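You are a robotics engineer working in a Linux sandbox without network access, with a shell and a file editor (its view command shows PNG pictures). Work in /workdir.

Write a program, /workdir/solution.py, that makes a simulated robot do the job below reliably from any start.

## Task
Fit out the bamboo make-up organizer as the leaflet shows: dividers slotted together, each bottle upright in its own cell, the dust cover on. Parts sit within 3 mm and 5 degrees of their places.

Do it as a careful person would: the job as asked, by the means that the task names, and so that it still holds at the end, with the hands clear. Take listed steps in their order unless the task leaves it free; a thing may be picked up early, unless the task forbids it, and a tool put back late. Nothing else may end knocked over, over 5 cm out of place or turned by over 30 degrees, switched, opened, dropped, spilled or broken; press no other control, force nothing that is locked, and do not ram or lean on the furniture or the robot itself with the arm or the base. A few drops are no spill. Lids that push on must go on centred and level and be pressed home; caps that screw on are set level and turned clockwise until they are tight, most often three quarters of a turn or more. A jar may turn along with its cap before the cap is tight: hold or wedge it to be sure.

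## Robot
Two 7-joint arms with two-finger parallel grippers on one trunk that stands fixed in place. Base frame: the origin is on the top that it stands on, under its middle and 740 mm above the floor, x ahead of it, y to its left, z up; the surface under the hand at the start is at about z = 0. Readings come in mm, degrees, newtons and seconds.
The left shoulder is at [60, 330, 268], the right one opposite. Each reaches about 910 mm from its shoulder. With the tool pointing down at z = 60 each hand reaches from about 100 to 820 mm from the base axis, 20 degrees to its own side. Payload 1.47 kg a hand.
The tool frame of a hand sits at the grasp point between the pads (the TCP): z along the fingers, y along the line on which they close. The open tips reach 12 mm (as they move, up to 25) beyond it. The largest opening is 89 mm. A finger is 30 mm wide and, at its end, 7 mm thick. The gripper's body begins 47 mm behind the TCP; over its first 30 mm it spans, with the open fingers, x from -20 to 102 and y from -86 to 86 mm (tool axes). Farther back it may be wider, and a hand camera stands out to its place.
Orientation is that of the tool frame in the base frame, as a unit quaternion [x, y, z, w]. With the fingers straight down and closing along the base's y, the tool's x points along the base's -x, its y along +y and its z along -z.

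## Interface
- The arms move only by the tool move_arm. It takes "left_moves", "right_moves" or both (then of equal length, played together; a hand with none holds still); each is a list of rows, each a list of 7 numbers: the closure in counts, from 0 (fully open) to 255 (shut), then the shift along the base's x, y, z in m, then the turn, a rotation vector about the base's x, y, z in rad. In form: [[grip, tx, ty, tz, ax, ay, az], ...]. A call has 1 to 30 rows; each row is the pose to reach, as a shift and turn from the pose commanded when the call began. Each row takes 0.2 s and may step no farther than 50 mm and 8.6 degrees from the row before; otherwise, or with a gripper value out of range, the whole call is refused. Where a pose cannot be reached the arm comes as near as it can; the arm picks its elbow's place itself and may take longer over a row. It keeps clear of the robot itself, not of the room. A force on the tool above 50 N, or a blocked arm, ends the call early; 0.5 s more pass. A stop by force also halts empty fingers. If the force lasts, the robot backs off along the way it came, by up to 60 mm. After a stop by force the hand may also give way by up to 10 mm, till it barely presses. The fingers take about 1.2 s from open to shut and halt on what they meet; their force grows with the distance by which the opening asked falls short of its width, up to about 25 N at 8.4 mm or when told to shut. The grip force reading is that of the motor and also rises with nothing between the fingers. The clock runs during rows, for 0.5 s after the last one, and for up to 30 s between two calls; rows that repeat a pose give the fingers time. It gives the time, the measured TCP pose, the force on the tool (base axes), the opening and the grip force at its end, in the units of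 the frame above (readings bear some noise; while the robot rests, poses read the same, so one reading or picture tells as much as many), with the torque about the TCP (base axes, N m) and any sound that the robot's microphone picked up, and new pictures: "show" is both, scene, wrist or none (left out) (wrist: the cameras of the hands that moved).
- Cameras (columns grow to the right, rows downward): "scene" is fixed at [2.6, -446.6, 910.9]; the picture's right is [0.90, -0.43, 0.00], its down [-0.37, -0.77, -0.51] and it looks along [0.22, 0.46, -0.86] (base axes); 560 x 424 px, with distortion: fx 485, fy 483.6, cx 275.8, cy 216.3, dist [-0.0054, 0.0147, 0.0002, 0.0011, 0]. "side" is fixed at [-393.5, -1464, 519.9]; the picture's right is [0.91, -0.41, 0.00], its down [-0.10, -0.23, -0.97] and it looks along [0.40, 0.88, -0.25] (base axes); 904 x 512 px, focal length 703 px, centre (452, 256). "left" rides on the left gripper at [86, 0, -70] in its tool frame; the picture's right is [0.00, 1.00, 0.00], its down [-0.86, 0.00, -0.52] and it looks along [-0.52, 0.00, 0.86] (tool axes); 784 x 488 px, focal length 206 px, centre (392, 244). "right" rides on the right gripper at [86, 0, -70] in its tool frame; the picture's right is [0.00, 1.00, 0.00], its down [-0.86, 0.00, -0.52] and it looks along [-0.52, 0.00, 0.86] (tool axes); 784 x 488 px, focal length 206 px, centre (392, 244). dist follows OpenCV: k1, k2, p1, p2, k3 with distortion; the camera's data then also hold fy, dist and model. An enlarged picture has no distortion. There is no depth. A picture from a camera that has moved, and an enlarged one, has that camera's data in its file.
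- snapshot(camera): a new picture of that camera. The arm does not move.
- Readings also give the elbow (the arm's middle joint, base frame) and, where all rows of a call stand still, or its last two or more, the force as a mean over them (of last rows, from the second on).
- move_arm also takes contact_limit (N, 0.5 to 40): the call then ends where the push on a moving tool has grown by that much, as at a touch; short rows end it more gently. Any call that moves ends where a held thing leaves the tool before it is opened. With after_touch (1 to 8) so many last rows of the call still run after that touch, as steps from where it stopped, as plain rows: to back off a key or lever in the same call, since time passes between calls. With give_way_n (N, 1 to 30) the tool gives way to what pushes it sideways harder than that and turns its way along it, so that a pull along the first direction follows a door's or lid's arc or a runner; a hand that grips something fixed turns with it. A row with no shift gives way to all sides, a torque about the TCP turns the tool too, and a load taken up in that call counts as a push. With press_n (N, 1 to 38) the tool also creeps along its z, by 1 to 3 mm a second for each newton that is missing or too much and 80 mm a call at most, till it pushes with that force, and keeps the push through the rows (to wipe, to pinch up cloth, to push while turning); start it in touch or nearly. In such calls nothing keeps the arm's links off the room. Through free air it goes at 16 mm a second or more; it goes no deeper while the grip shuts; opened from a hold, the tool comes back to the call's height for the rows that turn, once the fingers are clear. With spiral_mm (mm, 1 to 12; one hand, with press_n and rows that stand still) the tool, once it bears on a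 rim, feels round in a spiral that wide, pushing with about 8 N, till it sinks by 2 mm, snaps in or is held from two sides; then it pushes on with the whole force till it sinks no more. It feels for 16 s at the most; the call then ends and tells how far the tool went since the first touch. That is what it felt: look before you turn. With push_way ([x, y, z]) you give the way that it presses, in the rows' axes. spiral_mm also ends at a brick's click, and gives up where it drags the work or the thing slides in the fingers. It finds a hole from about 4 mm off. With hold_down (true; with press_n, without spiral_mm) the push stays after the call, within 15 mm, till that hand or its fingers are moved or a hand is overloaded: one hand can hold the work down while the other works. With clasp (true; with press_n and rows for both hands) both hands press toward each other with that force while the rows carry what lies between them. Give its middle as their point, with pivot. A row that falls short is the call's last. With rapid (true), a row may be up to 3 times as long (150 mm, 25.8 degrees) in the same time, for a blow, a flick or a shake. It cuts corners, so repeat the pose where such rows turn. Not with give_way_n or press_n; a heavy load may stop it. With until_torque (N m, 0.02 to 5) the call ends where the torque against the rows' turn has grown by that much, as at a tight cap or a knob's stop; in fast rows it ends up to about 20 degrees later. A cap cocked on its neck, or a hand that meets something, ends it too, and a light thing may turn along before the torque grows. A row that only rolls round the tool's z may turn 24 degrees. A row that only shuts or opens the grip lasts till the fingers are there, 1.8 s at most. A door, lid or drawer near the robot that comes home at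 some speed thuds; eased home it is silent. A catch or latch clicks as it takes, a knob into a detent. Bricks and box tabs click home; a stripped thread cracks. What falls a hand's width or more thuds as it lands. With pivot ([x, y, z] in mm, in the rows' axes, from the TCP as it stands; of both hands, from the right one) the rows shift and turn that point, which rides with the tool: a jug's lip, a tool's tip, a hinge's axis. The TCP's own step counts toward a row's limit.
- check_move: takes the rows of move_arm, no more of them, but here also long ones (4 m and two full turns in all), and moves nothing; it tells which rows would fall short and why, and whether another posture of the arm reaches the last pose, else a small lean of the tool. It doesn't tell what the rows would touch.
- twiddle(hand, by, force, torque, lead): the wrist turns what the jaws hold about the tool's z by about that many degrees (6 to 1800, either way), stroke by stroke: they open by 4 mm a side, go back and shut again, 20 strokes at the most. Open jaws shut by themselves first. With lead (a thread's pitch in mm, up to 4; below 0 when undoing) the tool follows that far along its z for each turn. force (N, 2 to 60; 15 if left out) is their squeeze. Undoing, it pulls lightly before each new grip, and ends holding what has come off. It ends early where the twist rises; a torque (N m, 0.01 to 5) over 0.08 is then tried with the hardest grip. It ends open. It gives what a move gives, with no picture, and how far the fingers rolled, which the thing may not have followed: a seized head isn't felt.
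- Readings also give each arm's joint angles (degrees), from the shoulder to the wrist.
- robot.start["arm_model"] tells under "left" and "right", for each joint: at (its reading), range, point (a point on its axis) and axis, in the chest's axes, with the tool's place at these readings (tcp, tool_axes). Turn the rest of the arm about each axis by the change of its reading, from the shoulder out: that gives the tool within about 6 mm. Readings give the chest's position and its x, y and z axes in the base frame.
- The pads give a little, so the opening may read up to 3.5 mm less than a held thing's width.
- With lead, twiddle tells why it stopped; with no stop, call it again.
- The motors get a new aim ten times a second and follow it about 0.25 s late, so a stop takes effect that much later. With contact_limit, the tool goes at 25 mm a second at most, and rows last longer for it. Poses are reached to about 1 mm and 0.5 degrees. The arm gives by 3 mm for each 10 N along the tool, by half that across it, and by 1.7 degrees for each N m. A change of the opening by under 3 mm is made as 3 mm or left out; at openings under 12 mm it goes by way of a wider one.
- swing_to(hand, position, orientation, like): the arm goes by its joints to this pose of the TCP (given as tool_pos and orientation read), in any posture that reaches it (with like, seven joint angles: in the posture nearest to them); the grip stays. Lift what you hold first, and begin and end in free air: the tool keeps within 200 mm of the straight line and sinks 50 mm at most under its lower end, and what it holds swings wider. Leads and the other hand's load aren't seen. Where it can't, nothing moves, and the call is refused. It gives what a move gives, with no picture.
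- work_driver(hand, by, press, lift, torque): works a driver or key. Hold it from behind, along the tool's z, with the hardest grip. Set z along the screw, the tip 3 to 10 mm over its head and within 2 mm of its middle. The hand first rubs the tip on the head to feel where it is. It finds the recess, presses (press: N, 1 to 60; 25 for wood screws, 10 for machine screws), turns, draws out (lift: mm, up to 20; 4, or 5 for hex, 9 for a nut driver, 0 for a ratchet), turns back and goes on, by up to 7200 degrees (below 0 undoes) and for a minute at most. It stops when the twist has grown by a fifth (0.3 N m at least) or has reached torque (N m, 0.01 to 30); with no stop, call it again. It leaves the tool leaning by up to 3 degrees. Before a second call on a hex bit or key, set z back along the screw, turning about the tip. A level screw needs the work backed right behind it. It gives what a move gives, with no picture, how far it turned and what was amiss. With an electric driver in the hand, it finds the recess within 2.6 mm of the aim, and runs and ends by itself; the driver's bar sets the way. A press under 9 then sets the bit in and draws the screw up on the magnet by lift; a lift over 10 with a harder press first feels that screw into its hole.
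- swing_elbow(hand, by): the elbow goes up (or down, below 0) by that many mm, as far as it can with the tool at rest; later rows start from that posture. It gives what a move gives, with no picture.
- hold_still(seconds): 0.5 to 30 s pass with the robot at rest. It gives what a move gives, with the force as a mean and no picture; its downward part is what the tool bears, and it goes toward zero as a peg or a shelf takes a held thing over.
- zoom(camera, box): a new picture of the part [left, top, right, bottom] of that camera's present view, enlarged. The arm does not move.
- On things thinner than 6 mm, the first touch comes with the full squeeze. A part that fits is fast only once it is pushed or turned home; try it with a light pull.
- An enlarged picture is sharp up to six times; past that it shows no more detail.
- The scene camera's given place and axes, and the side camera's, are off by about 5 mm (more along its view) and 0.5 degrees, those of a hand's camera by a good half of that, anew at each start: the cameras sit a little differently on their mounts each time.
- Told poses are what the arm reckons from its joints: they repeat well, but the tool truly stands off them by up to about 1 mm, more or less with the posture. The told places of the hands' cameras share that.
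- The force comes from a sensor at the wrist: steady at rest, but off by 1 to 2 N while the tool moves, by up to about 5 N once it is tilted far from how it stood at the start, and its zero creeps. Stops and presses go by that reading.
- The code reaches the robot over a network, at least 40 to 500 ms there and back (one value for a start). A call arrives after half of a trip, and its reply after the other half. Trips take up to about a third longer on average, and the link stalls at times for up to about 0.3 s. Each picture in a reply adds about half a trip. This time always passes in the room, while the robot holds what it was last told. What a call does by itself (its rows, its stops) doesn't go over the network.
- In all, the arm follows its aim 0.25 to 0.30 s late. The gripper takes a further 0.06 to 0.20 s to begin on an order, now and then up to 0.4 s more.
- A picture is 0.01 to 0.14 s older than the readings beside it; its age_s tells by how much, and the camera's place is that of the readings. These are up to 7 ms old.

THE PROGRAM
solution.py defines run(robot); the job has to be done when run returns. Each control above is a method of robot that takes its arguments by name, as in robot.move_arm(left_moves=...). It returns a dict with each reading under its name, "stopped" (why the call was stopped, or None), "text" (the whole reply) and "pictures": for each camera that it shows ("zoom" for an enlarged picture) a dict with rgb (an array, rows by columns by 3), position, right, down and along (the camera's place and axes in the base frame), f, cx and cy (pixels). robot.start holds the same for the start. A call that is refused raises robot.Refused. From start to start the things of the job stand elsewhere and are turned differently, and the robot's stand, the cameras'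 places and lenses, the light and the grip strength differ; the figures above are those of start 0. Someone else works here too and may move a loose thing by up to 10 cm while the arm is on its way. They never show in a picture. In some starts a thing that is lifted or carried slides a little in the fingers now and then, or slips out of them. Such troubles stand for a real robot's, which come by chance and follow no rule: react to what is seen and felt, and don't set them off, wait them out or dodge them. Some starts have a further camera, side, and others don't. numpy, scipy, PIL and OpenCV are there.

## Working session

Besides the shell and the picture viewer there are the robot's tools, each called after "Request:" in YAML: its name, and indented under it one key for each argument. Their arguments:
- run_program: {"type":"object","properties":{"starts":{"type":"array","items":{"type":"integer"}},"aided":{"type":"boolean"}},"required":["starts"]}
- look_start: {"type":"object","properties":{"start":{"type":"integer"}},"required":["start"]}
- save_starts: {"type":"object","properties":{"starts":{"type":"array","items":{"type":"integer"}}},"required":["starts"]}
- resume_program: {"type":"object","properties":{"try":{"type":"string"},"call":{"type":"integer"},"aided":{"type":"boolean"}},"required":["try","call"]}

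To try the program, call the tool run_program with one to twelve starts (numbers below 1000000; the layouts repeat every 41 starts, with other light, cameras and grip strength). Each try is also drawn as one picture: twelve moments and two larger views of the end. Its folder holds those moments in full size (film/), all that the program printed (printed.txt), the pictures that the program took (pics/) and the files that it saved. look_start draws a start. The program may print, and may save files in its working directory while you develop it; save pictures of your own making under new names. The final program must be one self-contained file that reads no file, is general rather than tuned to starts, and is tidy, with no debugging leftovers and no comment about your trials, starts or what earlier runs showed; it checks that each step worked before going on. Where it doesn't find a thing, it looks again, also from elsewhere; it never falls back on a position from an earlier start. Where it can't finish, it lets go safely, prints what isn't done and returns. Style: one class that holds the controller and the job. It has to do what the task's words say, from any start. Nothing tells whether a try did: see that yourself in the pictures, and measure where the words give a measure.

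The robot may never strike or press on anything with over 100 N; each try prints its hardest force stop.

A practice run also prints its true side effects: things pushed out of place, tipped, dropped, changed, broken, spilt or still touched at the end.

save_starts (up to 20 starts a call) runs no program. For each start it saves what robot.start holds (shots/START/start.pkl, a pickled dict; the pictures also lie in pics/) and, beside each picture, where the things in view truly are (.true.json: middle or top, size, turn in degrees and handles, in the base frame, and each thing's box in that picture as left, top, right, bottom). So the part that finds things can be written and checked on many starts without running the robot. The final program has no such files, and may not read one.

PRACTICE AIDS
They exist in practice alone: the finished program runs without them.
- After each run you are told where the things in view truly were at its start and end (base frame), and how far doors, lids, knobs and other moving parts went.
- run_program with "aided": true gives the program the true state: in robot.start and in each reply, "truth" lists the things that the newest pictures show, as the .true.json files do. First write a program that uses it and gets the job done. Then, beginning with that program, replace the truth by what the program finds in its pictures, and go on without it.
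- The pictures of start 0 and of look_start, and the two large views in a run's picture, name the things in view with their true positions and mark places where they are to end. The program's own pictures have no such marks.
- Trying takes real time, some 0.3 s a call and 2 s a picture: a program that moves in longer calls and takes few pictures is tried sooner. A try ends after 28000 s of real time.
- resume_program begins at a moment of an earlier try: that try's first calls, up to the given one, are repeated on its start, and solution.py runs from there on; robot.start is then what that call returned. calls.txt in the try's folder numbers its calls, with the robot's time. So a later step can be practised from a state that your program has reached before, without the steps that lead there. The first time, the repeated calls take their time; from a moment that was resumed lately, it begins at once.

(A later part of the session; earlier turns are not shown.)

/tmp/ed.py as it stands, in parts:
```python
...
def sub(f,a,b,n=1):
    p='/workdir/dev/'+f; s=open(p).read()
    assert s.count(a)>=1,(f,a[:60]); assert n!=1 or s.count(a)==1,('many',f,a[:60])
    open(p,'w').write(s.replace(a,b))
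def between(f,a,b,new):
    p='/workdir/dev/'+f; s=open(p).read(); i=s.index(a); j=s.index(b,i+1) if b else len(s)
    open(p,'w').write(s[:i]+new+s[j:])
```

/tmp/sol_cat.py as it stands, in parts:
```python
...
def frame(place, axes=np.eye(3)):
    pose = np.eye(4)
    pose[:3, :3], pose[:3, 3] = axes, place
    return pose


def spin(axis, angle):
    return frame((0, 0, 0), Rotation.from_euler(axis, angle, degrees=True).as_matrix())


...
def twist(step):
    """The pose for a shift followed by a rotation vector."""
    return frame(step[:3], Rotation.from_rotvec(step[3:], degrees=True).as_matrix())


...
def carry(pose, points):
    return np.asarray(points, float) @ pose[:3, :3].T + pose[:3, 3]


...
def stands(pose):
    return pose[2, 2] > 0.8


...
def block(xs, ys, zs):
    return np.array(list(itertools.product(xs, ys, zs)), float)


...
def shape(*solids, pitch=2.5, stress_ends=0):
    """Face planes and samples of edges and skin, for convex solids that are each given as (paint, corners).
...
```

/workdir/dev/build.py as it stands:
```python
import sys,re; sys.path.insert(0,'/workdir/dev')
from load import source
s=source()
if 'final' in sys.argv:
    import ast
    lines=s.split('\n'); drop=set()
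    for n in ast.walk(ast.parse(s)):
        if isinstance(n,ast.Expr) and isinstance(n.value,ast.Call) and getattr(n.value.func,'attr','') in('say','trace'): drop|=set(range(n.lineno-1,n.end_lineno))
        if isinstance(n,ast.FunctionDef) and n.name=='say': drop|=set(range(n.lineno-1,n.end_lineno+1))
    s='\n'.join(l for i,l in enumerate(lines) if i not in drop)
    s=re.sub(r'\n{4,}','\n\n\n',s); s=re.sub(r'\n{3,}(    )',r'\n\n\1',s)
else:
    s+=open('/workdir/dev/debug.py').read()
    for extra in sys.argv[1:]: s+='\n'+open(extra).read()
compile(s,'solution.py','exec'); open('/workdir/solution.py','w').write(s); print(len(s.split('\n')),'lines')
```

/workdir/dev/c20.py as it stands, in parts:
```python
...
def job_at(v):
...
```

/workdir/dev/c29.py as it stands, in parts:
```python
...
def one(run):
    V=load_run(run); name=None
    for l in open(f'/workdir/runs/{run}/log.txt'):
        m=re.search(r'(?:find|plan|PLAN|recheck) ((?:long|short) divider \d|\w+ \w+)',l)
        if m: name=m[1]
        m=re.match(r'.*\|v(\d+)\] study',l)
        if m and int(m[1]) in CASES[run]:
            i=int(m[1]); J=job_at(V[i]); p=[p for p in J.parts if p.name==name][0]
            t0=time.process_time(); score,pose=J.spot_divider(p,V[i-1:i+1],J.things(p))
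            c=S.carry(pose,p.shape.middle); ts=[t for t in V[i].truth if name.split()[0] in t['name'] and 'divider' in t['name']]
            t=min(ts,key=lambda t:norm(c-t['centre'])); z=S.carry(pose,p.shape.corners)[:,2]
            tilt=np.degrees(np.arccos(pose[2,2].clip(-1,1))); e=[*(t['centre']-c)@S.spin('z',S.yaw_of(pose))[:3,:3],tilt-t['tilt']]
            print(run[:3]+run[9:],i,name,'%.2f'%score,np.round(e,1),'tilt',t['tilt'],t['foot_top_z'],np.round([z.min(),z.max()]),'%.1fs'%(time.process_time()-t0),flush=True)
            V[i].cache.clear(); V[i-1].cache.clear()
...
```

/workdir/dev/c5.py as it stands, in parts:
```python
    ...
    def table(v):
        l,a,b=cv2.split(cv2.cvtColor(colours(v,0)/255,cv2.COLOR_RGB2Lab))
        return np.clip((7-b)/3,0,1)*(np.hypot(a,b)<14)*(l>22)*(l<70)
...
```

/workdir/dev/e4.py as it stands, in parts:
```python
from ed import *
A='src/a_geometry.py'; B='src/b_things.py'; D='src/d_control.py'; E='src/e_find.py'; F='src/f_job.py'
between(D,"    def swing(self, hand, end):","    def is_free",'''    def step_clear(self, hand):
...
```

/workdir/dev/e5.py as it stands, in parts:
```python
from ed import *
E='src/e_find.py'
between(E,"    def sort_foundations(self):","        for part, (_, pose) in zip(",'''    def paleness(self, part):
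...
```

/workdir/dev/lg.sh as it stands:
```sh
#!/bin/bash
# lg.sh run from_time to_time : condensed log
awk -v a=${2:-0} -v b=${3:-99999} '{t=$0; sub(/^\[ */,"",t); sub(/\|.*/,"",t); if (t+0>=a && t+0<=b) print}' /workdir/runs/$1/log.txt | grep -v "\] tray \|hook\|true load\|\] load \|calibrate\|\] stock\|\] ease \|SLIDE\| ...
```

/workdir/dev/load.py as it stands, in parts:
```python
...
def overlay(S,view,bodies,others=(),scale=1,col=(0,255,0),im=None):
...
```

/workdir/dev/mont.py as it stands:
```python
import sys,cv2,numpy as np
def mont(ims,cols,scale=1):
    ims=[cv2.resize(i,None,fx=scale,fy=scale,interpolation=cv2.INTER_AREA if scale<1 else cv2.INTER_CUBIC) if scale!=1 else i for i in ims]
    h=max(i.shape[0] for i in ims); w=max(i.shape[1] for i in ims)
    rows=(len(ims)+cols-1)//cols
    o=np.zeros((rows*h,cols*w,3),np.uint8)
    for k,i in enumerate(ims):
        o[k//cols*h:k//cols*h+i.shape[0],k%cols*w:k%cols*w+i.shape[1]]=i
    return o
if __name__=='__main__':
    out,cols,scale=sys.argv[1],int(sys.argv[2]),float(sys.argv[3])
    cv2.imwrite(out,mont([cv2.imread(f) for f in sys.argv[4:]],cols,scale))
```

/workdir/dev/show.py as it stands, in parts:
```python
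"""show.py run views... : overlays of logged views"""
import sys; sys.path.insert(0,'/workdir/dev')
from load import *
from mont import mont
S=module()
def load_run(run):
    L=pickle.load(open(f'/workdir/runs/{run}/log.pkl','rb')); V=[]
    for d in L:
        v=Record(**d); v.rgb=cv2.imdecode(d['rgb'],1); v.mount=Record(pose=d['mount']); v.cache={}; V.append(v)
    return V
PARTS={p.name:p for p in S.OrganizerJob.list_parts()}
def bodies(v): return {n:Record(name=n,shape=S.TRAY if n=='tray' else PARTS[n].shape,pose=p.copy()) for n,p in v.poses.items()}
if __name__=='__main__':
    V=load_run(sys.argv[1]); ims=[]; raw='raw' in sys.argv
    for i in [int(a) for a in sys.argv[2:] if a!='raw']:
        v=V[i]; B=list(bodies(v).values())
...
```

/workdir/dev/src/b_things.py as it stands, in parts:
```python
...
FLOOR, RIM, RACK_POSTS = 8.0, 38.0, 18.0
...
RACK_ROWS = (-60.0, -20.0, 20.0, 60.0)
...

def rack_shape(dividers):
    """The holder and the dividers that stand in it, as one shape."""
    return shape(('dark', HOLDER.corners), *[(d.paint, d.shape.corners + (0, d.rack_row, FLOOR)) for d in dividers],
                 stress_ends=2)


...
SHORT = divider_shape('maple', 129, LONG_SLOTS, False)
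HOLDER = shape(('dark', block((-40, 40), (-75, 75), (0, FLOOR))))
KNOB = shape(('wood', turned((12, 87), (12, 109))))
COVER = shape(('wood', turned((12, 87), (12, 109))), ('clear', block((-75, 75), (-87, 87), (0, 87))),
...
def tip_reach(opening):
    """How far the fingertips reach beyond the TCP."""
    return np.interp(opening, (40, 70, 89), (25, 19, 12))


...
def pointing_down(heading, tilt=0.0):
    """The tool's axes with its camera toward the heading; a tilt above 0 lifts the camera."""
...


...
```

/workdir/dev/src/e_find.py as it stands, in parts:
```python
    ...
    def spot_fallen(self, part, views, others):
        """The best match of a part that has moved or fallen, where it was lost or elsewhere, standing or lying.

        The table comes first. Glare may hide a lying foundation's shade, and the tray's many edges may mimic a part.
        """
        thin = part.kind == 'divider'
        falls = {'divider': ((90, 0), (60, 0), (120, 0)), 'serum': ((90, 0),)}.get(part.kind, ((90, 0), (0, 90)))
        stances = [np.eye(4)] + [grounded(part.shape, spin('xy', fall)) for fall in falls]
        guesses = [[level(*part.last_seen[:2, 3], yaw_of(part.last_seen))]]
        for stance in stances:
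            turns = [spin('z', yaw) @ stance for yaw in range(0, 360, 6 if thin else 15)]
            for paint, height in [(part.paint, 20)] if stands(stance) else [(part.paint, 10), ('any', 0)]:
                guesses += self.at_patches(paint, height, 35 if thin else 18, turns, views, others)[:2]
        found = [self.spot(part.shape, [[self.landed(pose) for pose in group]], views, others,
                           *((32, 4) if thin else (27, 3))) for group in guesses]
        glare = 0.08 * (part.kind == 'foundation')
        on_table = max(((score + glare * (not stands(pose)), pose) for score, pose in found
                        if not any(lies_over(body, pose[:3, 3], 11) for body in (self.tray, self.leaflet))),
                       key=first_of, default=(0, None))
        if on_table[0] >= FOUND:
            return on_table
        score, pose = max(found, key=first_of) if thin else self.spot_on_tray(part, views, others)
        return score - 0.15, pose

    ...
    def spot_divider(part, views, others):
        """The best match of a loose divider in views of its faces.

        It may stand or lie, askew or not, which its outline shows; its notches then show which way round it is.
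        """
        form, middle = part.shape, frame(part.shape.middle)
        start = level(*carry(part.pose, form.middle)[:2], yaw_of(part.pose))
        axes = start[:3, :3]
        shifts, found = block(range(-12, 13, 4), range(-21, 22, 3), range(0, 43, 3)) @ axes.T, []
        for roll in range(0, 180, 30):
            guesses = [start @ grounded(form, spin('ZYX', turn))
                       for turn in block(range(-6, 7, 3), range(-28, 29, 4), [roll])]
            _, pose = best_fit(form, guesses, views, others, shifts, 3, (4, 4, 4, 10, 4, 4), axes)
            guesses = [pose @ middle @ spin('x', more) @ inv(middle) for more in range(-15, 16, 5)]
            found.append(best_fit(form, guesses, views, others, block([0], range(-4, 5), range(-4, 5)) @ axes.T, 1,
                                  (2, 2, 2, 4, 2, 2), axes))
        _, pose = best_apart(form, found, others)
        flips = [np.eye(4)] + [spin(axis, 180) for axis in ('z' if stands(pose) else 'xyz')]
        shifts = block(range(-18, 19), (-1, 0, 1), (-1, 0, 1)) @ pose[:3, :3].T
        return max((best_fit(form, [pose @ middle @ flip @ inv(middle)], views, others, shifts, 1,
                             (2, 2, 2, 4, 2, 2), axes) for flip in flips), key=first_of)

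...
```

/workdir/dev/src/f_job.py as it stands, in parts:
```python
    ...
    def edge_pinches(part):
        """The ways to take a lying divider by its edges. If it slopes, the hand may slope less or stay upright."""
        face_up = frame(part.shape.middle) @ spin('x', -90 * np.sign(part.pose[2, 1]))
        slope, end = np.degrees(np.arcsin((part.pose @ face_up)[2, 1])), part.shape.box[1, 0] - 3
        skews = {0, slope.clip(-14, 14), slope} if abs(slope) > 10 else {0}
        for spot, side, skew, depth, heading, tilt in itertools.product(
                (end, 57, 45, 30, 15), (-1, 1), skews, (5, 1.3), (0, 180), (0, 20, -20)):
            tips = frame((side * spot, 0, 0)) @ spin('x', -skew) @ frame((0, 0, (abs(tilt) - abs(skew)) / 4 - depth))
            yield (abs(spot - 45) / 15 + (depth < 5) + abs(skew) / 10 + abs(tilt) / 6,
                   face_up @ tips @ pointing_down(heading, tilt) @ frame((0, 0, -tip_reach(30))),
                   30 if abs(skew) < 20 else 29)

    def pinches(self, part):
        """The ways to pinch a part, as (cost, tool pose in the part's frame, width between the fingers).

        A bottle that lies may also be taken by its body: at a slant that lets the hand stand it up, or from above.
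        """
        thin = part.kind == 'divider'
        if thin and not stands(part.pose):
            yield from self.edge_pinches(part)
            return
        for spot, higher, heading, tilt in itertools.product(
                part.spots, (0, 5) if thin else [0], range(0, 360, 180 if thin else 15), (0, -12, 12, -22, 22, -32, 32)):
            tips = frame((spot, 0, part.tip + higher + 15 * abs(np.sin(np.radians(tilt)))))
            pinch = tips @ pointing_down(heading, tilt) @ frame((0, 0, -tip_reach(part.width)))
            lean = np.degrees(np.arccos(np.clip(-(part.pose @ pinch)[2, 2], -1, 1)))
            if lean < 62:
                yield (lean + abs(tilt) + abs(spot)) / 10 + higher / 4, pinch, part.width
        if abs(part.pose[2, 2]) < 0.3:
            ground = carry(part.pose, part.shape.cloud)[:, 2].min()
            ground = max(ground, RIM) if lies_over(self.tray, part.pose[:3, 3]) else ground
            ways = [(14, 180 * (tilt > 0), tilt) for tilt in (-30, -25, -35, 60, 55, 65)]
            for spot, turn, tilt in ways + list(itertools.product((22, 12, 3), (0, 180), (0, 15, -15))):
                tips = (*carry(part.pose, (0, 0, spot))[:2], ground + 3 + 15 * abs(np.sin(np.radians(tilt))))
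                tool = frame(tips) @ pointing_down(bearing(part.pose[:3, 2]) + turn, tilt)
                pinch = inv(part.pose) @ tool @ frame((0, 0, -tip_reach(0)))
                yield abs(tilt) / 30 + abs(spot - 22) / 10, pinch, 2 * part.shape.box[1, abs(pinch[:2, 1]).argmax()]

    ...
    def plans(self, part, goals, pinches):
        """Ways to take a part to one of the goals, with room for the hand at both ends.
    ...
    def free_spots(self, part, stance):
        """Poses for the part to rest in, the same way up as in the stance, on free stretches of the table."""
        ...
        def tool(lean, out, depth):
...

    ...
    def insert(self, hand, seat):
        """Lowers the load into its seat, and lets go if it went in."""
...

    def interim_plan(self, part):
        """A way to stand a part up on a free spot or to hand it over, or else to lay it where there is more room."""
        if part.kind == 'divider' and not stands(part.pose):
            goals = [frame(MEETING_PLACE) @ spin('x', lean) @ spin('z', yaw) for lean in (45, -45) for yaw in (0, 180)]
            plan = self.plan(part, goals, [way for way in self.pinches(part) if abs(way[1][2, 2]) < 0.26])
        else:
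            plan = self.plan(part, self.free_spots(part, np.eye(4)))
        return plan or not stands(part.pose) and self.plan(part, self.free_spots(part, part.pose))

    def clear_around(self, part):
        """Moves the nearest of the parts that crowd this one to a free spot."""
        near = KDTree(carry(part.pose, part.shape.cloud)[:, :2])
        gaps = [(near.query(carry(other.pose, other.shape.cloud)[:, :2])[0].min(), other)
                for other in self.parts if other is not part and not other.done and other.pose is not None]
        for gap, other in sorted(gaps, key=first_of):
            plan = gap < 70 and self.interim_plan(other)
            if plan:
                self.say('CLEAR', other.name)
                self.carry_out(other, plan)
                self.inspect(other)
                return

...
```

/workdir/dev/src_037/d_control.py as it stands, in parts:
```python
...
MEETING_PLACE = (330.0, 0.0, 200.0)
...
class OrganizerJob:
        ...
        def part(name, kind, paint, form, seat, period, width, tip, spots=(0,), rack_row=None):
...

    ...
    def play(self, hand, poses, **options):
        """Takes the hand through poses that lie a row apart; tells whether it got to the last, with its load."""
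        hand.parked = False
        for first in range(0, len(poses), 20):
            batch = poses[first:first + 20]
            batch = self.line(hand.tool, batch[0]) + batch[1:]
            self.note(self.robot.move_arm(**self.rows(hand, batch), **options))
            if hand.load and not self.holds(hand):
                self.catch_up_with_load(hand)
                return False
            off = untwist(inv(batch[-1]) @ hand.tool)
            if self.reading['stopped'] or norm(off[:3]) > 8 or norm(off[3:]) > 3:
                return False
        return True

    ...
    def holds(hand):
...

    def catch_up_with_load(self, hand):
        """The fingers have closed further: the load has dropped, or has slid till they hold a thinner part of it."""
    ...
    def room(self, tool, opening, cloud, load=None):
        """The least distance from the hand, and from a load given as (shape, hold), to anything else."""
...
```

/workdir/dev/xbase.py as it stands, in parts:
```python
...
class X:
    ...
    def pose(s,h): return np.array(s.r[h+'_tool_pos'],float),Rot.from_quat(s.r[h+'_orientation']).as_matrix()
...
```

```bash
cd /workdir && echo == 111; W=150 dev/lg.sh 038_start111 170 900 | grep -v "recheck\|true study\|check:\|LOSE\|seated"; echo == 112;  W=150 dev/lg.sh 038_start112 180 900 | grep -v "recheck\|true study\|check:\|LOSE\|seated"; python3 dev/show.py 037_start108 53 54 raw
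```

```text
== 111
[ 178|c85|v21] grip 4.90 [ 41. -50. -61. 178. -59. 52. -47.]
[ 182|c88|v22] SOUND ['heard: thud']
[ 188|c92|v23] landed long divider 1 from [262. 324.] -85 [([222, 321, 23], -86, 0, [8, 38]), ([262, 328, 23], -85, 0, [8, 38])]
[ 188|c92|v23] find long divider 1 0.65 [261.56 328.02 8. -0. 0. -85.42]
[ 202|c98|v25] study 0.75 2
[ 233|c101|v25] plan long divider 1 left spot 0.00 tilt 0.01 rolls -84.96 -73.85 room 13.34 12.50
[ 246|c108|v27] grip 4.90 [ 31. -43. -48. 179. -47. 44. -56.]
[ 298|c161|v34] plan long divider 2 left spot 9.37 tilt -22.00 rolls -52.62 -57.05 room 13.00 13.00
[ 312|c168|v36] grip 4.90 [ 52. -38. -32. 178. -46. 59. -26.]
[ 322|c175|v38] landed long divider 2 from [223. 321.] -86 [([222, 318, 23], -86, 0, [8, 38]), ([231, -9, 23], -137, 0, [8, 38])]
[ 322|c175|v38] find long divider 2 0.70 [222.15 318.36 8. -0. 0. -86.32]
[ 335|c181|v40] study 0.80 2
[ 367|c185|v40] plan long divider 2 left spot 5.20 tilt -12.00 rolls -64.17 -63.14 room 13.30 13.03
[ 384|c195|v42] grip 4.90 [ 54. -61. -56. 181. -62. 71. -28.]
[ 436|c244|v49] plan short divider 1 left spot 41.00 tilt -0.00 rolls 102.38 15.00 room 6.00 8.79
[ 458|c256|v51] grip 4.90 [ 38. -14. -34. 165. -17. 27. 114.]
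[ 468|c263|v53] landed short divider 1 from [342. 330.] -86 [([301, 327, 23], -86, 0, [8, 38]), ([324, 322, 21], -83, 90, [18, 23])]
[ 468|c263|v53] find short divider 1 0.88 [335.57 323.16 10.17 48.91 -42.9 -74.3 ]
[ 481|c269|v55] study 0.88 2
[ 481|c269|v55] TWIN short divider 1
[ 512|c272|v55] plan short divider 1 left spot -8.00 tilt -0.00 rolls 93.11 12.93 room 2.18 5.16
[ 531|c283|v57] grip 4.90 [ -7. -24. 8. 174. 6. 30. 89.]
[ 592|c337|v66] study 0.88 2
[ 624|c340|v66] plan short divider 2 left spot 45.00 tilt -0.23 rolls -71.87 25.73 room 7.73 100.00
[ 635|c345|v67] SHORT left stopped in row 19 (left hand): the force on the tool changed by as much as was asked; the commanded pose now lies on the ro
[ 635|c345|v67] not gripped stopped in row 19 (left hand): the force on the tool changed by as much as was asked; the commanded pose now lies on the r
[ 638|c347|v67] NOT PICKED short divider 2
[ 644|c353|v69] study 0.88 2
[ 675|c356|v69] plan short divider 2 left spot -45.00 tilt 0.08 rolls -91.00 34.01 room 8.76 100.00
[ 693|c367|v71] grip 30.10 [ 33. -23. -51. 169. -35. 31. -67.]
[ 693|c368|v72] true lying [325, 322, 21] [324.92 321.61 21.33] tilt 90 89.68
[ 714|c377|v72] HANDOVER 5.20 30.10 [ 0.5 -2.1 0.8] [-0.7 1.3 0.5]
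[ 755|c404|v74] study 0.77 2
[ 786|c407|v74] plan short divider 2 right spot -8.00 tilt 0.05 rolls 6.62 65.89 room 17.48 5.18
[ 798|c414|v76] grip 4.90 [-38. 16. 30. 136. -15. 32. 4.]
[ 863|c465|v83] end worst 452.4 mm 59 deg; bad: 10
== 112
[ 181|c84|v21] grip 4.80 [ 68. -30. -10. 179. -10. 31. -58.]
[ 191|c91|v23] landed long divider 1 from [162. 140.] -125 [([129, 164, 23], -125, 0, [8, 38]), ([173, 132, 18], -125, 121, [8, 28])]
[ 191|c91|v23] find long divider 1 0.73 [162.39 140.2 25.17 109.34 56.31 32.51]
[ 206|c97|v25] study 0.77 2
[ 206|c97|v25] TWIN long divider 1
[ 238|c100|v25] plan long divider 1 left spot 0.00 tilt 0.00 rolls -58.02 59.83 room 13.00 12.50
[ 253|c107|v27] grip 4.80 [112. -84. -77. 180. -77. 84. -13.]
[ 313|c157|v36] study 0.78 2
[ 351|c159|v36] NO PLAN long divider 2
[ 382|c162|v36] plan short divider 2 left spot -8.00 tilt 0.00 rolls -69.53 -59.42 room 5.09 16.00
[ 382|c162|v36] CLEAR short divider 2
[ 397|c170|v38] grip 4.80 [ 84. -24. -37. 172. -29. 31. -50.]
[ 437|c198|v41] study 0.70 2
[ 473|c204|v43] study 0.76 2
[ 505|c207|v43] plan long divider 2 left spot 73.50 tilt 0.23 rolls 94.85 18.47 room 5.02 100.00
[ 526|c218|v45] grip 30.00 [ 37. -13. 3. 167. 3. 42. 93.]
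[ 526|c219|v46] true lying [172, 132, 18] [172.52 132.86 18.56] tilt 123 120.26
[ 553|c231|v46] HANDOVER 5.10 30.00 [ 1.6 -1. 0. ] [-3. 1.4 4.9]
[ 603|c264|v48] study 0.77 2
[ 634|c267|v48] plan long divider 2 right spot -0.00 tilt -0.10 rolls 1.01 -37.29 room 16.66 13.00
[ 647|c274|v50] grip 4.80 [-34. 13. 32. 140. -14. 30. 9.]
[ 704|c323|v57] plan short divider 1 right spot -8.00 tilt -0.00 rolls -13.67 46.06 room 13.00 4.57
[ 716|c330|v59] grip 4.80 [ 32. 21. 36. 129. -21. 36. 29.]
[ 780|c383|v66] plan short divider 2 left spot -8.00 tilt -0.18 rolls -59.53 -31.39 room 16.56 4.71
[ 801|c394|v68] grip 4.80 [ 26. -9. -44. 162. -15. 25. -49.]
[ 870|c445|v75] end worst 393.6 mm 83 deg; bad: 10
```

```bash
cd /workdir/dev; cat > c34.py <<'E'
from c20 import *
V=load_run('037_start108'); ims=[]
for i in (53,54):
    v=V[i]
    posts=S.shape(*[('dark',S.block((x-3,x+3),(y+s*3,y+s*9),(8,18))) for x in(-33,33) for y in S.RACK_ROWS for s in(-1,1)],pitch=1)
    B=[Record(shape=posts,pose=v.holder),Record(shape=S.HOLDER,pose=v.holder)]
    im=overlay(S,v,B,[],scale=1); ims.append(im[:400,:600])
cv2.imwrite('/tmp/m.png',cv2.resize(np.hstack(ims),None,fx=1.3,fy=1.3))
E
python3 c34.py
```

```text
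(no output)
```

View /tmp/m.png

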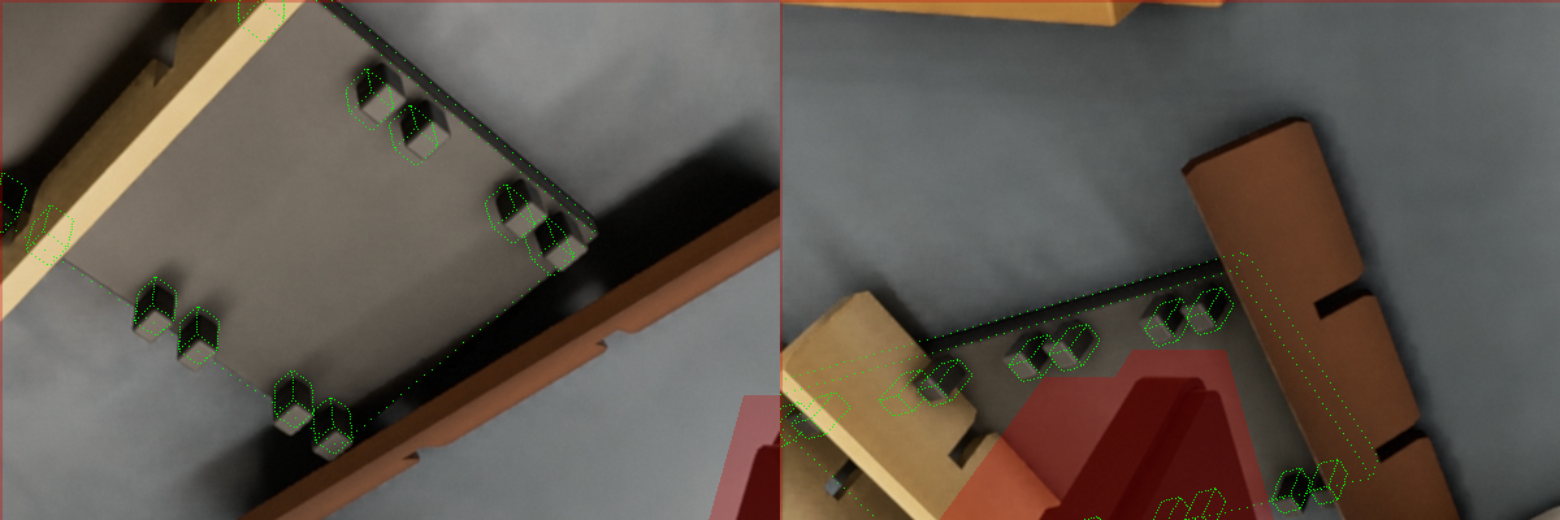

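```bash
cd /workdir/dev && cat > /tmp/e6.py <<'E'
from ed import *
sub('src/b_things.py',"HOLDER = shape(('dark', block((-40, 40), (-75, 75), (0, FLOOR))))\n","""HOLDER_PLATE = 'dark', block((-40, 40), (-75, 75), (0, FLOOR))
HOLDER = shape(HOLDER_PLATE, *[('clear', block((x - 3.5, x + 3.5), (y - 9.5, y + 9.5), (RACK_POSTS - 0.1, RACK_POSTS)))
                               for x in (-35, 35) for y in RACK_ROWS])
""")
sub('src/b_things.py',"""    return shape(('dark', HOLDER.corners), *[(d.paint, d.shape.corners + (0, d.rack_row, FLOOR)) for d in dividers],
                 stress_ends=2)""","""    return shape(HOLDER_PLATE, *[(d.paint, d.shape.corners + (0, d.rack_row, FLOOR)) for d in dividers], stress_ends=2)""")
sub('src/b_things.py',"""def rack_shape(dividers):""","""def lies_flat(part):
    \"\"\"Whether a part is a divider that turns up a face rather than an edge.\"\"\"
    return part.kind == 'divider' and abs(part.pose[2, 2]) < 0.7


def rack_shape(dividers):""")
sub('src/f_job.py',"""        thin = part.kind == 'divider'
        if thin and not stands(part.pose):
            yield from self.edge_pinches(part)
            return
""","""        if lies_flat(part):
            yield from self.edge_pinches(part)
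            return
        thin, middle = part.kind == 'divider', frame(part.shape.middle)
        upper_end = middle @ spin('x', 180 * (thin and part.pose[2, 2] < 0)) @ inv(middle)
""")
sub('src/f_job.py',"            pinch = tips @ pointing_down(heading, tilt) @ frame((0, 0, -tip_reach(part.width)))","            pinch = upper_end @ tips @ pointing_down(heading, tilt) @ frame((0, 0, -tip_reach(part.width)))")
sub('src/f_job.py',"+ higher / 4, pinch","+ higher / 2.5, pinch")
sub('src/f_job.py',"30 if abs(skew) < 20 else 29)","30 if abs(skew) < 20 else 28.5)")
between('src/f_job.py',"    def interim_plan(self, part):","    def clear_around",'''    def interim_plan(self, part):
        """A way to stand a part up on a free spot or to hand it over, or else to lay it where there is more room.

        A divider that is upside down is let go at a slant, so that it comes to lie flat.
        """
        if lies_flat(part):
            goals = [frame(MEETING_PLACE) @ spin('x', lean) @ spin('z', yaw) for lean in (45, -45) for yaw in (0, 180)]
            plan = self.plan(part, goals, [way for way in self.pinches(part) if abs(way[1][2, 2]) < 0.26])
        else:
            plan = self.plan(part, self.free_spots(part, np.eye(4)))
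        stance = spin('x', 150) if part.kind == 'divider' and part.pose[2, 2] <= -0.7 else part.pose
        return plan or not stands(part.pose) and self.plan(part, self.free_spots(part, stance))

''')
sub('src/e_find.py',"('z' if stands(pose) else 'xyz')","('z' if pose[2, 2] > 0.96 else 'xyz')")
sub('src/d_control.py',"""            if hand.load and not self.holds(hand):
                self.catch_up_with_load(hand)
                return False
""","""            for carrier in self.hands:
                if carrier.load and not self.holds(carrier):
                    self.catch_up_with_load(carrier)
                    return False
""")
E
PYTHONPATH=. python3 /tmp/e6.py; cat > c28.py <<'E'
import sys,collections; sys.path.insert(0,'/workdir/dev')
from c20 import *
import itertools
for run,i,name in (('038_start108',99,'short divider 2'),('037_start111',33,'long divider 2'),('038_start107',42,'long divider 2'),('038_start111',66,'short divider 2')):
    V=load_run(run); J=job_at(V[min(i+1,len(V)-1)])
    for h in J.hands: h.parked=False; h.tool=None
    p=[q for q in J.parts if q.name==name][0]
    goals=[S.frame(S.MEETING_PLACE)@S.spin('x',l)@S.spin('z',y) for l in(45,-45) for y in(0,180)]
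    print(run,name,S.carry(p.pose,p.shape.middle).round(),'tilt %.0f'%np.degrees(np.arccos(p.pose[2,2])))
    st=S.spin('x',150) if p.pose[2,2]<=-.7 else p.pose
    for G,W in ((goals,[w for w in J.pinches(p) if abs(w[1][2,2])<.26]),(J.free_spots(p,st),list(J.pinches(p)))):
        print('   ',[(q.hand.name[0],int(q.pinch[0,3]),round(float(q.take.room),1),round(float(q.put.room),1),round(np.degrees(np.arccos(np.clip(-q.take.tool[2,2],-1,1))))) for q in itertools.islice(J.plans(p,G,W),4)])
print(len(S.HOLDER.cloud), S.HOLDER.middle)
E
time python3 c28.py
```

```text
038_start108 short divider 2 [285. 222.  15.] tilt 146
    []
    [('r', 54, 2.8, 11.8, 45), ('r', 54, 2.8, 11.8, 45), ('r', 54, 2.8, 11.8, 45), ('l', 54, 2.8, 11.8, 45)]
037_start111 long divider 2 [193. 309.  10.] tilt 120
    []
    [('l', -82, 3.7, 3.7, 20), ('r', -64, 3.7, 3.7, 20), ('r', -64, 3.7, 3.7, 20), ('r', -64, 3.7, 3.7, 20)]
038_start107 long divider 2 [ 52. 144.  21.] tilt 90
    [('r', -57, 6.9, 100.0, 0), ('r', -57, 7.1, 100.0, 0), ('r', -73, 4.6, 100.0, 0), ('r', -73, 4.6, 100.0, 0)]
    [('r', -57, 7.1, 4.3, 0), ('r', -57, 7.1, 4.3, 0), ('r', -57, 7.1, 4.3, 0), ('r', -57, 7.1, 4.3, 0)]
038_start111 short divider 2 [324. 322.  21.] tilt 89
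    [('l', 57, 9.4, 100.0, 1), ('l', 61, 13.9, 100.0, 1), ('l', 57, 9.6, 100.0, 1), ('l', 61, 14.0, 100.0, 1)]
    [('r', 53, 7.4, 3.9, 20), ('r', 53, 7.4, 3.9, 20), ('r', 53, 7.4, 3.9, 20), ('r', 53, 7.4, 3.9, 20)]
1135 [0. 0. 9.]
real	0m35.660s
user	0m35.827s
sys	0m0.176s
```

```bash
cd /workdir/dev && cat inj4.py; grep -n "c4[0-9][0-9]\|c52[0-9]" ../runs/038_start108/log.txt | grep "NO PLAN\|study " | head; sed -n '527,531p' ../runs/038_start108/calls.txt | cut -c1-150; grep -n "NO PLAN" ../runs/037_start108/log.txt | head -3;  sed -n '285,288p' ../runs/037_start108/calls.txt | cut -c1-150
```

```text
# resumed after the first long divider has fallen
class Inj4(Dev):
    def __init__(self, robot):
        r = robot._r
        start = dict(r.move_arm(left_moves=[[0, 0, 0, 0.04 * k, 0, 0, 0] for k in (1, 2, 3, 4, 4)]))
        start['pictures'] = {h: r.snapshot(camera=h)['pictures'][h] for h in ('left', 'right')}
        robot.start = start
        super().__init__(robot)

    def find_leaflet(self, views):
        self.leaflet.pose = np.array(LEAF)
        return True

    def take_stock(self):
        part = self.parts.pop(0)
        super().take_stock()
        self.parts.insert(0, part)
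        part.last_seen, part.rack_row = self.holder.pose @ frame((0, part.rack_row, 100)), None

    def install(self, part):
        if part.kind == 'divider':
            super().install(part)
Dev = Inj4
LEAF = [[-0.07594206632174362, 0.9971122316784526, 1.6621676580522538e-11, 682.9391227444511], [-0.9971122316784526, -0.0759420663217436, -3.408417897490801e-12, -19.302948813378347], [-2.13629071100318e-12, -1.683251932746571e-11, 0.9999999999999998, 6.924908264158255e-11], [0.0, 0.0, 0.0, 1.0]]
112:[ 869|c427|v73] study 0.75 2
113:[ 869|c427|v73]   true study [ 0.34  0.59 -0.86] yaw 0.16 tilt 0 0.15
114:[ 904|c433|v75] study 0.83 2
115:[ 904|c433|v75]   true study [ 0.65  0.96 -0.6 ] yaw -0.31 tilt 145 145.74
126:[ 967|c457|v81] study 0.77 2
127:[ 967|c457|v81]   true study [ 0.74  0.35 -0.67] yaw -0.27 tilt 0 0.15
143:[1073|c527|v92] study 0.65 2
144:[1073|c527|v92]   true study [-0.67 -0.88 -0.98] yaw 179.68 tilt 145 34.12
145:[1105|c529|v92] NO PLAN short divider 2
527 1072.7 s zoom
528 1103.7 s swing_elbow
529 1105.3 s swing_elbow
530 1111.0 s swing_elbow
531 1111.3 s check_move
29:[ 301|c122|v27] NO PLAN long divider 1
74:[ 628|c287|v52] NO PLAN long divider 2
77:[ 691|c300|v54] NO PLAN long divider 2
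285 624.4 s zoom
286 625.7 s swing_elbow
287 627.7 s swing_elbow
288 637.6 s check_move
```

```bash
cd /workdir/dev && cat > mkresume.py <<'E'
"""mkresume.py run view ndone [last part index] : writes inj6.py, which resumes with the logged knowledge of that view"""
import sys; from c20 import *
run,i,nd=sys.argv[1],int(sys.argv[2]),int(sys.argv[3]); last=int(sys.argv[4]) if len(sys.argv)>4 else 3
V=load_run(run); v=V[i]
mounts={h:[u for u in V[19:]+V[:0] if u.hand==h] for h in('left','right')}
state=dict(poses={k:p.tolist() for k,p in v.poses.items()},racked=v.racked,table=v.table.tolist(),leaflet=v.leaflet.tolist(),holder=v.holder.tolist())
log=open(f'/workdir/runs/{run}/log.txt').read()
state['mounts']={m[1]:[float(x) for x in m[2].split()] for m in re.finditer(r'calibrate (\w+) .*?\[(.*?)\]',log)}
open('inj6.py','w').write(f'''STATE = {state!r}
class Inj6(Dev):
    def __init__(self, robot):
        r = robot._r
        start = dict(r.hold_still(seconds=0.5))
        start['pictures'] = {{h: r.snapshot(camera=h)['pictures'][h] for h in ('left', 'right')}}
        robot.start = start
        super().__init__(robot)

    def take_stock(self):
        self.table, self.leaflet.pose, self.holder.pose = (np.array(STATE[k]) for k in ('table', 'leaflet', 'holder'))
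        self.tray.pose = np.array(STATE['poses']['tray'])
        for hand in self.hands:
            hand.mount.pose = twist(np.array(STATE['mounts'][hand.name]))
            hand.opening = hand.gap
        for n, part in enumerate(self.parts):
            part.pose, part.done = np.array(STATE['poses'][part.name]), n < {nd}
            if part.name not in STATE['racked']:
                part.rack_row = None

    def install(self, part):
        if not part.done and [p is part for p in self.parts].index(True) <= {last}:
            super().install(part)
Dev = Inj6
''')
E
python3 mkresume.py 038_start108 92 3 && cd .. && python3 dev/build.py dev/inj6.py
```

```text
1977 lines
```

Request:
resume_program:
  try: "038_start108"
  call: 527
  aided: true

```text
start 108: the program ran to its end; ended at 1386 s after 175 calls; force stops 0; side effects: none; picture: runs/039_start108/film.png
truly, at the start (base frame, mm): bamboo organizer middle [177.0, -11.0, 19.0], turned -13.0 degrees; long brown divider middle [152.0, 206.0, 23.0], turned -81.0 degrees; short cream divider middle [231.0, 218.0, 23.0], turned -81.0 degrees; long brown divider middle [191.0, 212.0, 23.0], turned -81.0 degrees; short cream divider middle [270.0, 225.0, 23.0], turned -81.0 degrees; brown foundation bottle middle [63.0, -238.0, 37.0], turned -170.0 degrees; beige foundation bottle middle [186.0, -198.0, 37.0], turned 48.0 degrees; cream foundation bottle middle [153.0, -286.0, 37.0], turned 25.0 degrees; purple nail lacquer bottle middle [220.0, -344.0, 35.0], turned 15.0 degrees; red nail lacquer bottle middle [254.0, -189.0, 35.0], turned -87.0 degrees; pink nail lacquer bottle middle [369.0, 27.0, 35.0], turned 162.0 degrees; green serum bottle middle [-34.0, -119.0,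 39.0], turned 45.0 degrees; orange serum bottle middle [94.0, -172.0, 39.0], turned 68.0 degrees; blue serum bottle middle [366.0, -113.0, 39.0], turned 56.0 degrees; clear dust cover middle [446.0, 289.0, 55.0], turned 54.0 degrees; organizer leaflet middle [537.0, -60.0, 133.0], turned -89.0 degrees
truly, at the end (base frame, mm): bamboo organizer middle [176.0, -11.0, 19.0], turned -13.0 degrees; long brown divider middle [146.0, -4.0, 23.0], turned -103.0 degrees; short cream divider middle [170.0, -36.0, 23.0], turned -13.0 degrees; long brown divider middle [190.0, -14.0, 23.0], turned 77.0 degrees; short cream divider middle [182.0, 15.0, 23.0], turned -13.0 degrees; brown foundation bottle middle [63.0, -238.0, 37.0], turned -170.0 degrees; beige foundation bottle middle [186.0, -198.0, 37.0], turned 48.0 degrees; cream foundation bottle middle [153.0, -286.0, 37.0], turned 25.0 degrees; purple nail lacquer bottle middle [220.0, -344.0, 35.0], turned 15.0 degrees; red nail lacquer bottle middle [254.0, -189.0, 35.0], turned -87.0 degrees; pink nail lacquer bottle middle [369.0, 27.0, 35.0], turned 162.0 degrees; green serum bottle middle [-34.0, -119.0, 39.0], turned 45.0 degrees; orange serum bottle middle [94.0, -172.0, 39.0], turned 68.0 degrees; blue serum bottle middle [366.0, -113.0, 39.0], turned 56.0 degrees; clear dust cover middle [446.0, 289.0, 55.0], turned 54.0 degrees
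[1245|c83|v9] LOSE short divider 2 [330.6    1.39 200.62] {'name': 'short cream divider', 
[1245|c83|v9] SHORT right None [-0.2   1.34  0.21 -0.11 -0.02  0.26] 5.20 [-1.3 -0.7 -0.1]
[1245|c83|v9] HANDOVER 5.20 0.00 [-1.3 -0.7 -0.1] [ 0.6 -0.2  2. ]
[1275|c102|v9] EASE left 9.5 9.5:0.1,-0.0,2.7 9.5:0.2,-0.0,2.6 9.5:0.2,-0.2,2.7 9.2:-0.9,0
END done 4 events 4 worst 403.7 mm 74 deg; bad: 10 cpu 138 MB 209
```

```bash
cd /workdir && W=190 dev/lg.sh 039_start108; python3 dev/show.py 039_start108 2 3 4 5 7 9 raw
```

```text
[1081|c9|v1] study 0.82 2
[1081|c9|v1] true study [ 0.36 0.98 -0.53] yaw -0.28 tilt 145 145.71
[1113|c13|v1] plan short divider 2 left spot 54.25 tilt -26.04 rolls -11.85 -10.36 room 2.41 11.78
[1121|c16|v2] recheck short divider 2 0.84 [-0. -0.22 0.01]
[1134|c24|v3] recheck short divider 2 0.70 [-0.01 0.33 0.06]
[1136|c25|v3] grip 4.80 [ 22. 9. 41. 151. -50. 63. 34.]
[1136|c26|v4] true lying [286, 222, 14] [285.61 222.42 14.35] tilt 146 145.51
[1173|c54|v6] study 0.83 2
[1173|c54|v6] true study [ 0.46 -0.3 -0.58] yaw 0.10 tilt 90 89.99
[1204|c57|v6] plan short divider 2 left spot 45.00 tilt 0.07 rolls 2.54 25.34 room 5.51 100.00
[1207|c60|v7] recheck short divider 2 0.82 [ 0.01 -0. -0. ]
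[1219|c68|v8] recheck short divider 2 0.78 [-0. -0. 0.]
[1221|c69|v8] grip 30.00 [-28. -13. -6. 172. -4. 21. 6.]
[1221|c70|v9] true lying [241, 443, 3] [240.35 442.12 3.38] tilt 90 90.13
[1245|c83|v9] LOSE short divider 2 [330.6 1.39 200.62] [330, -13, 212], 'yaw': -10, 'tilt': 46, z: [189, 234]}
[1245|c83|v9] SHORT right None [-0.2 1.34 0.21 -0.11 -0.02 0.26] 5.20 [-1.3 -0.7 -0.1]
[1245|c83|v9] HANDOVER 5.20 0.00 [-1.3 -0.7 -0.1] [ 0.6 -0.2 2. ]
[1275|c102|v9] EASE left 9.5 9.5:0.1,-0,2.7 9.5:0.2,-0,2.6 9.5:0.2,-0.2,2.7 9.2:-0.9,0.3,5.1 9.3:-0.9,0.3,5.1
[1283|c110|v11] study 0.74 2
[1283|c110|v11] true study [-0.89 0.67 -0.18] yaw 0.27 tilt 0 0.09
[1314|c113|v11] plan short divider 2 right spot -8.00 tilt -0.02 rolls -6.32 -85.01 room 16.15 4.75
[1317|c116|v12] recheck short divider 2 0.85 [ 0. -0.18 -0.03]
[1324|c120|v13] recheck short divider 2 0.83 [-0. -0.05 0.01]
[1326|c121|v13] grip 4.80 [ 2. -13. 4. 168. 2. 24. 5.]
[1376|c168|v20] seated 0.54 [ 0.38 0.17 1.77 -0.47 0.27 -0.1 ]
[1386|c172|v20] end worst 403.7 mm 74 deg; bad: 10
```

View /tmp/m.png

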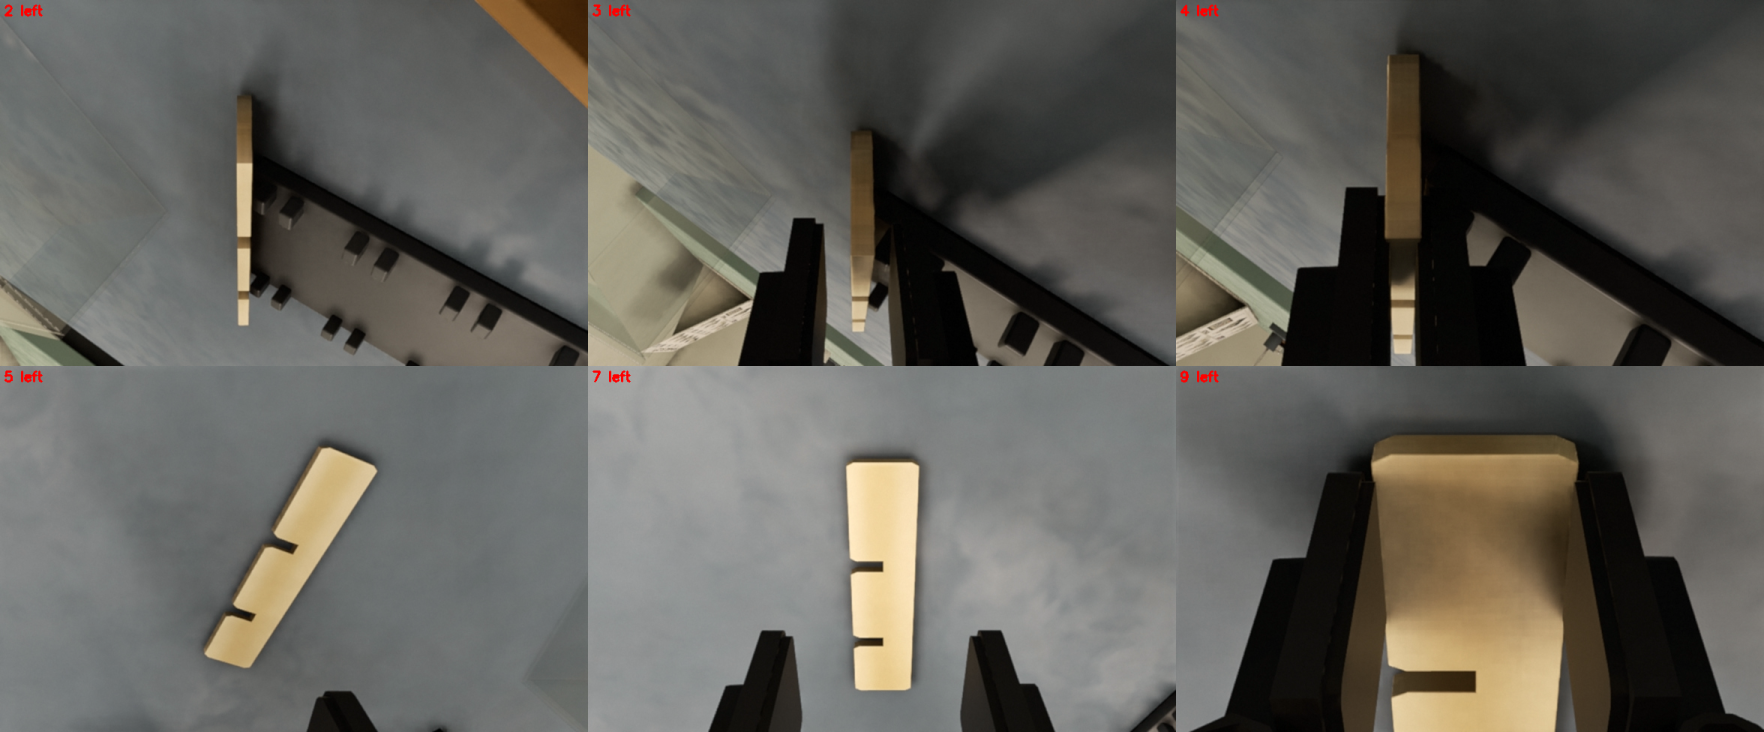

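```bash
cd /workdir/dev && python3 mkresume.py 037_start108 52 1 1 && cd .. && python3 dev/build.py dev/inj6.py
```

```text
1977 lines
```

Request:
resume_program:
  try: "037_start108"
  call: 285
  aided: true

```text
start 108: the program ran to its end; ended at 846 s after 108 calls; force stops 0; side effects: none; picture: runs/040_start108/film.png
truly, at the start (base frame, mm): bamboo organizer middle [177.0, -11.0, 19.0], turned -13.0 degrees; long brown divider middle [152.0, 206.0, 23.0], turned -81.0 degrees; short cream divider middle [231.0, 218.0, 23.0], turned -81.0 degrees; long brown divider middle [191.0, 212.0, 23.0], turned -81.0 degrees; short cream divider middle [270.0, 225.0, 23.0], turned -81.0 degrees; brown foundation bottle middle [63.0, -238.0, 37.0], turned -170.0 degrees; beige foundation bottle middle [186.0, -198.0, 37.0], turned 48.0 degrees; cream foundation bottle middle [153.0, -286.0, 37.0], turned 25.0 degrees; purple nail lacquer bottle middle [220.0, -344.0, 35.0], turned 15.0 degrees; red nail lacquer bottle middle [254.0, -189.0, 35.0], turned -87.0 degrees; pink nail lacquer bottle middle [369.0, 27.0, 35.0], turned 162.0 degrees; green serum bottle middle [-34.0, -119.0, 39.0], turned 45.0 degrees; orange serum bottle middle [94.0, -172.0, 39.0], turned 68.0 degrees; blue serum bottle middle [366.0, -113.0, 39.0], turned 56.0 degrees; clear dust cover middle [446.0, 289.0, 55.0], turned 54.0 degrees; organizer leaflet middle [537.0, -60.0, 133.0], turned -89.0 degrees
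truly, at the end (base frame, mm): bamboo organizer middle [177.0, -11.0, 19.0], turned -13.0 degrees; long brown divider middle [191.0, -15.0, 23.0], turned -103.0 degrees; short cream divider middle [231.0, 218.0, 23.0], turned -81.0 degrees; long brown divider middle [147.0, -4.0, 23.0], turned 77.0 degrees; short cream divider middle [270.0, 225.0, 23.0], turned -81.0 degrees; brown foundation bottle middle [63.0, -238.0, 37.0], turned -170.0 degrees; beige foundation bottle middle [186.0, -198.0, 37.0], turned 48.0 degrees; cream foundation bottle middle [153.0, -286.0, 37.0], turned 25.0 degrees; purple nail lacquer bottle middle [220.0, -344.0, 35.0], turned 15.0 degrees; red nail lacquer bottle middle [254.0, -189.0, 35.0], turned -87.0 degrees; pink nail lacquer bottle middle [369.0, 27.0, 35.0], turned 162.0 degrees; green serum bottle middle [-34.0, -119.0, 39.0], turned 45.0 degrees; orange serum bottle middle [94.0, -172.0, 39.0], turned 68.0 degrees; blue serum bottle middle [366.0, -113.0, 39.0], turned 56.0 degrees; clear dust cover middle [446.0, 289.0, 55.0], turned 54.0 degrees
[ 708|c26|v3] NOT PICKED long divider 2
[ 783|c54|v8] SLIDE long divider 2 [ 0.63 -0.56  0.42] tilt 179 yaw -0.26
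[ 788|c59|v10] SLIDE long divider 2 [ 0.7  -0.46  0.33] tilt 179 yaw 0.04
[ 792|c63|v12] SLIDE long divider 2 [ 1.07 -0.83  0.18] tilt 179 yaw 0.15
END done 2 events 4 worst 403.0 mm 180 deg; bad: 13 cpu 101 MB 201
```

```bash
cd /workdir && W=190 dev/lg.sh 040_start108; python3 dev/show.py 040_start108 4 5 7 8 13 14
```

```text
[ 645|c11|v1] study 0.77 2
[ 645|c11|v1] true study [ 0.21 0.42 -1.01] yaw -0.31 tilt 129 129.06
[ 680|c15|v1] plan long divider 2 left spot 57.00 tilt 0.03 rolls -19.15 -28.51 room 3.97 3.40
[ 693|c18|v2] recheck long divider 2 0.75 [0.02 0.08 0.06]
[ 702|c23|v3] recheck long divider 2 0.59 [0.03 0.13 0.08]
[ 704|c24|v3] grip 4.80 [119. -64. -79. 178. -78. 65. 26.]
[ 704|c24|v3] not gripped None
[ 708|c26|v3] NOT PICKED long divider 2
[ 713|c32|v5] study 0.59 2
[ 713|c32|v5] true study [ 0.34 -0.24 -0.54] yaw 0.04 tilt 180 0.67
[ 758|c39|v5] check: right (row 8: the arm would meet the other arm; short by 81 mm and 8 degrees; no clear posture reache
[ 758|c41|v5] plan long divider 2 left spot 5.20 tilt -12.00 rolls -18.76 -29.66 room 6.07 13.00
[ 768|c45|v6] recheck long divider 2 0.71 [-0. -0.08 0. ]
[ 781|c52|v7] recheck long divider 2 0.66 [ 0. -0.17 -0.06]
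[ 783|c53|v7] grip 4.80 [121. -78. -75. 177. -69. 90. 28.]
[ 831|c100|v14] seated 0.55 [0.54 0.49 0.82 0.84 0.55 0.26]
[ 846|c105|v14] end worst 403 mm 180 deg; bad: 13
```

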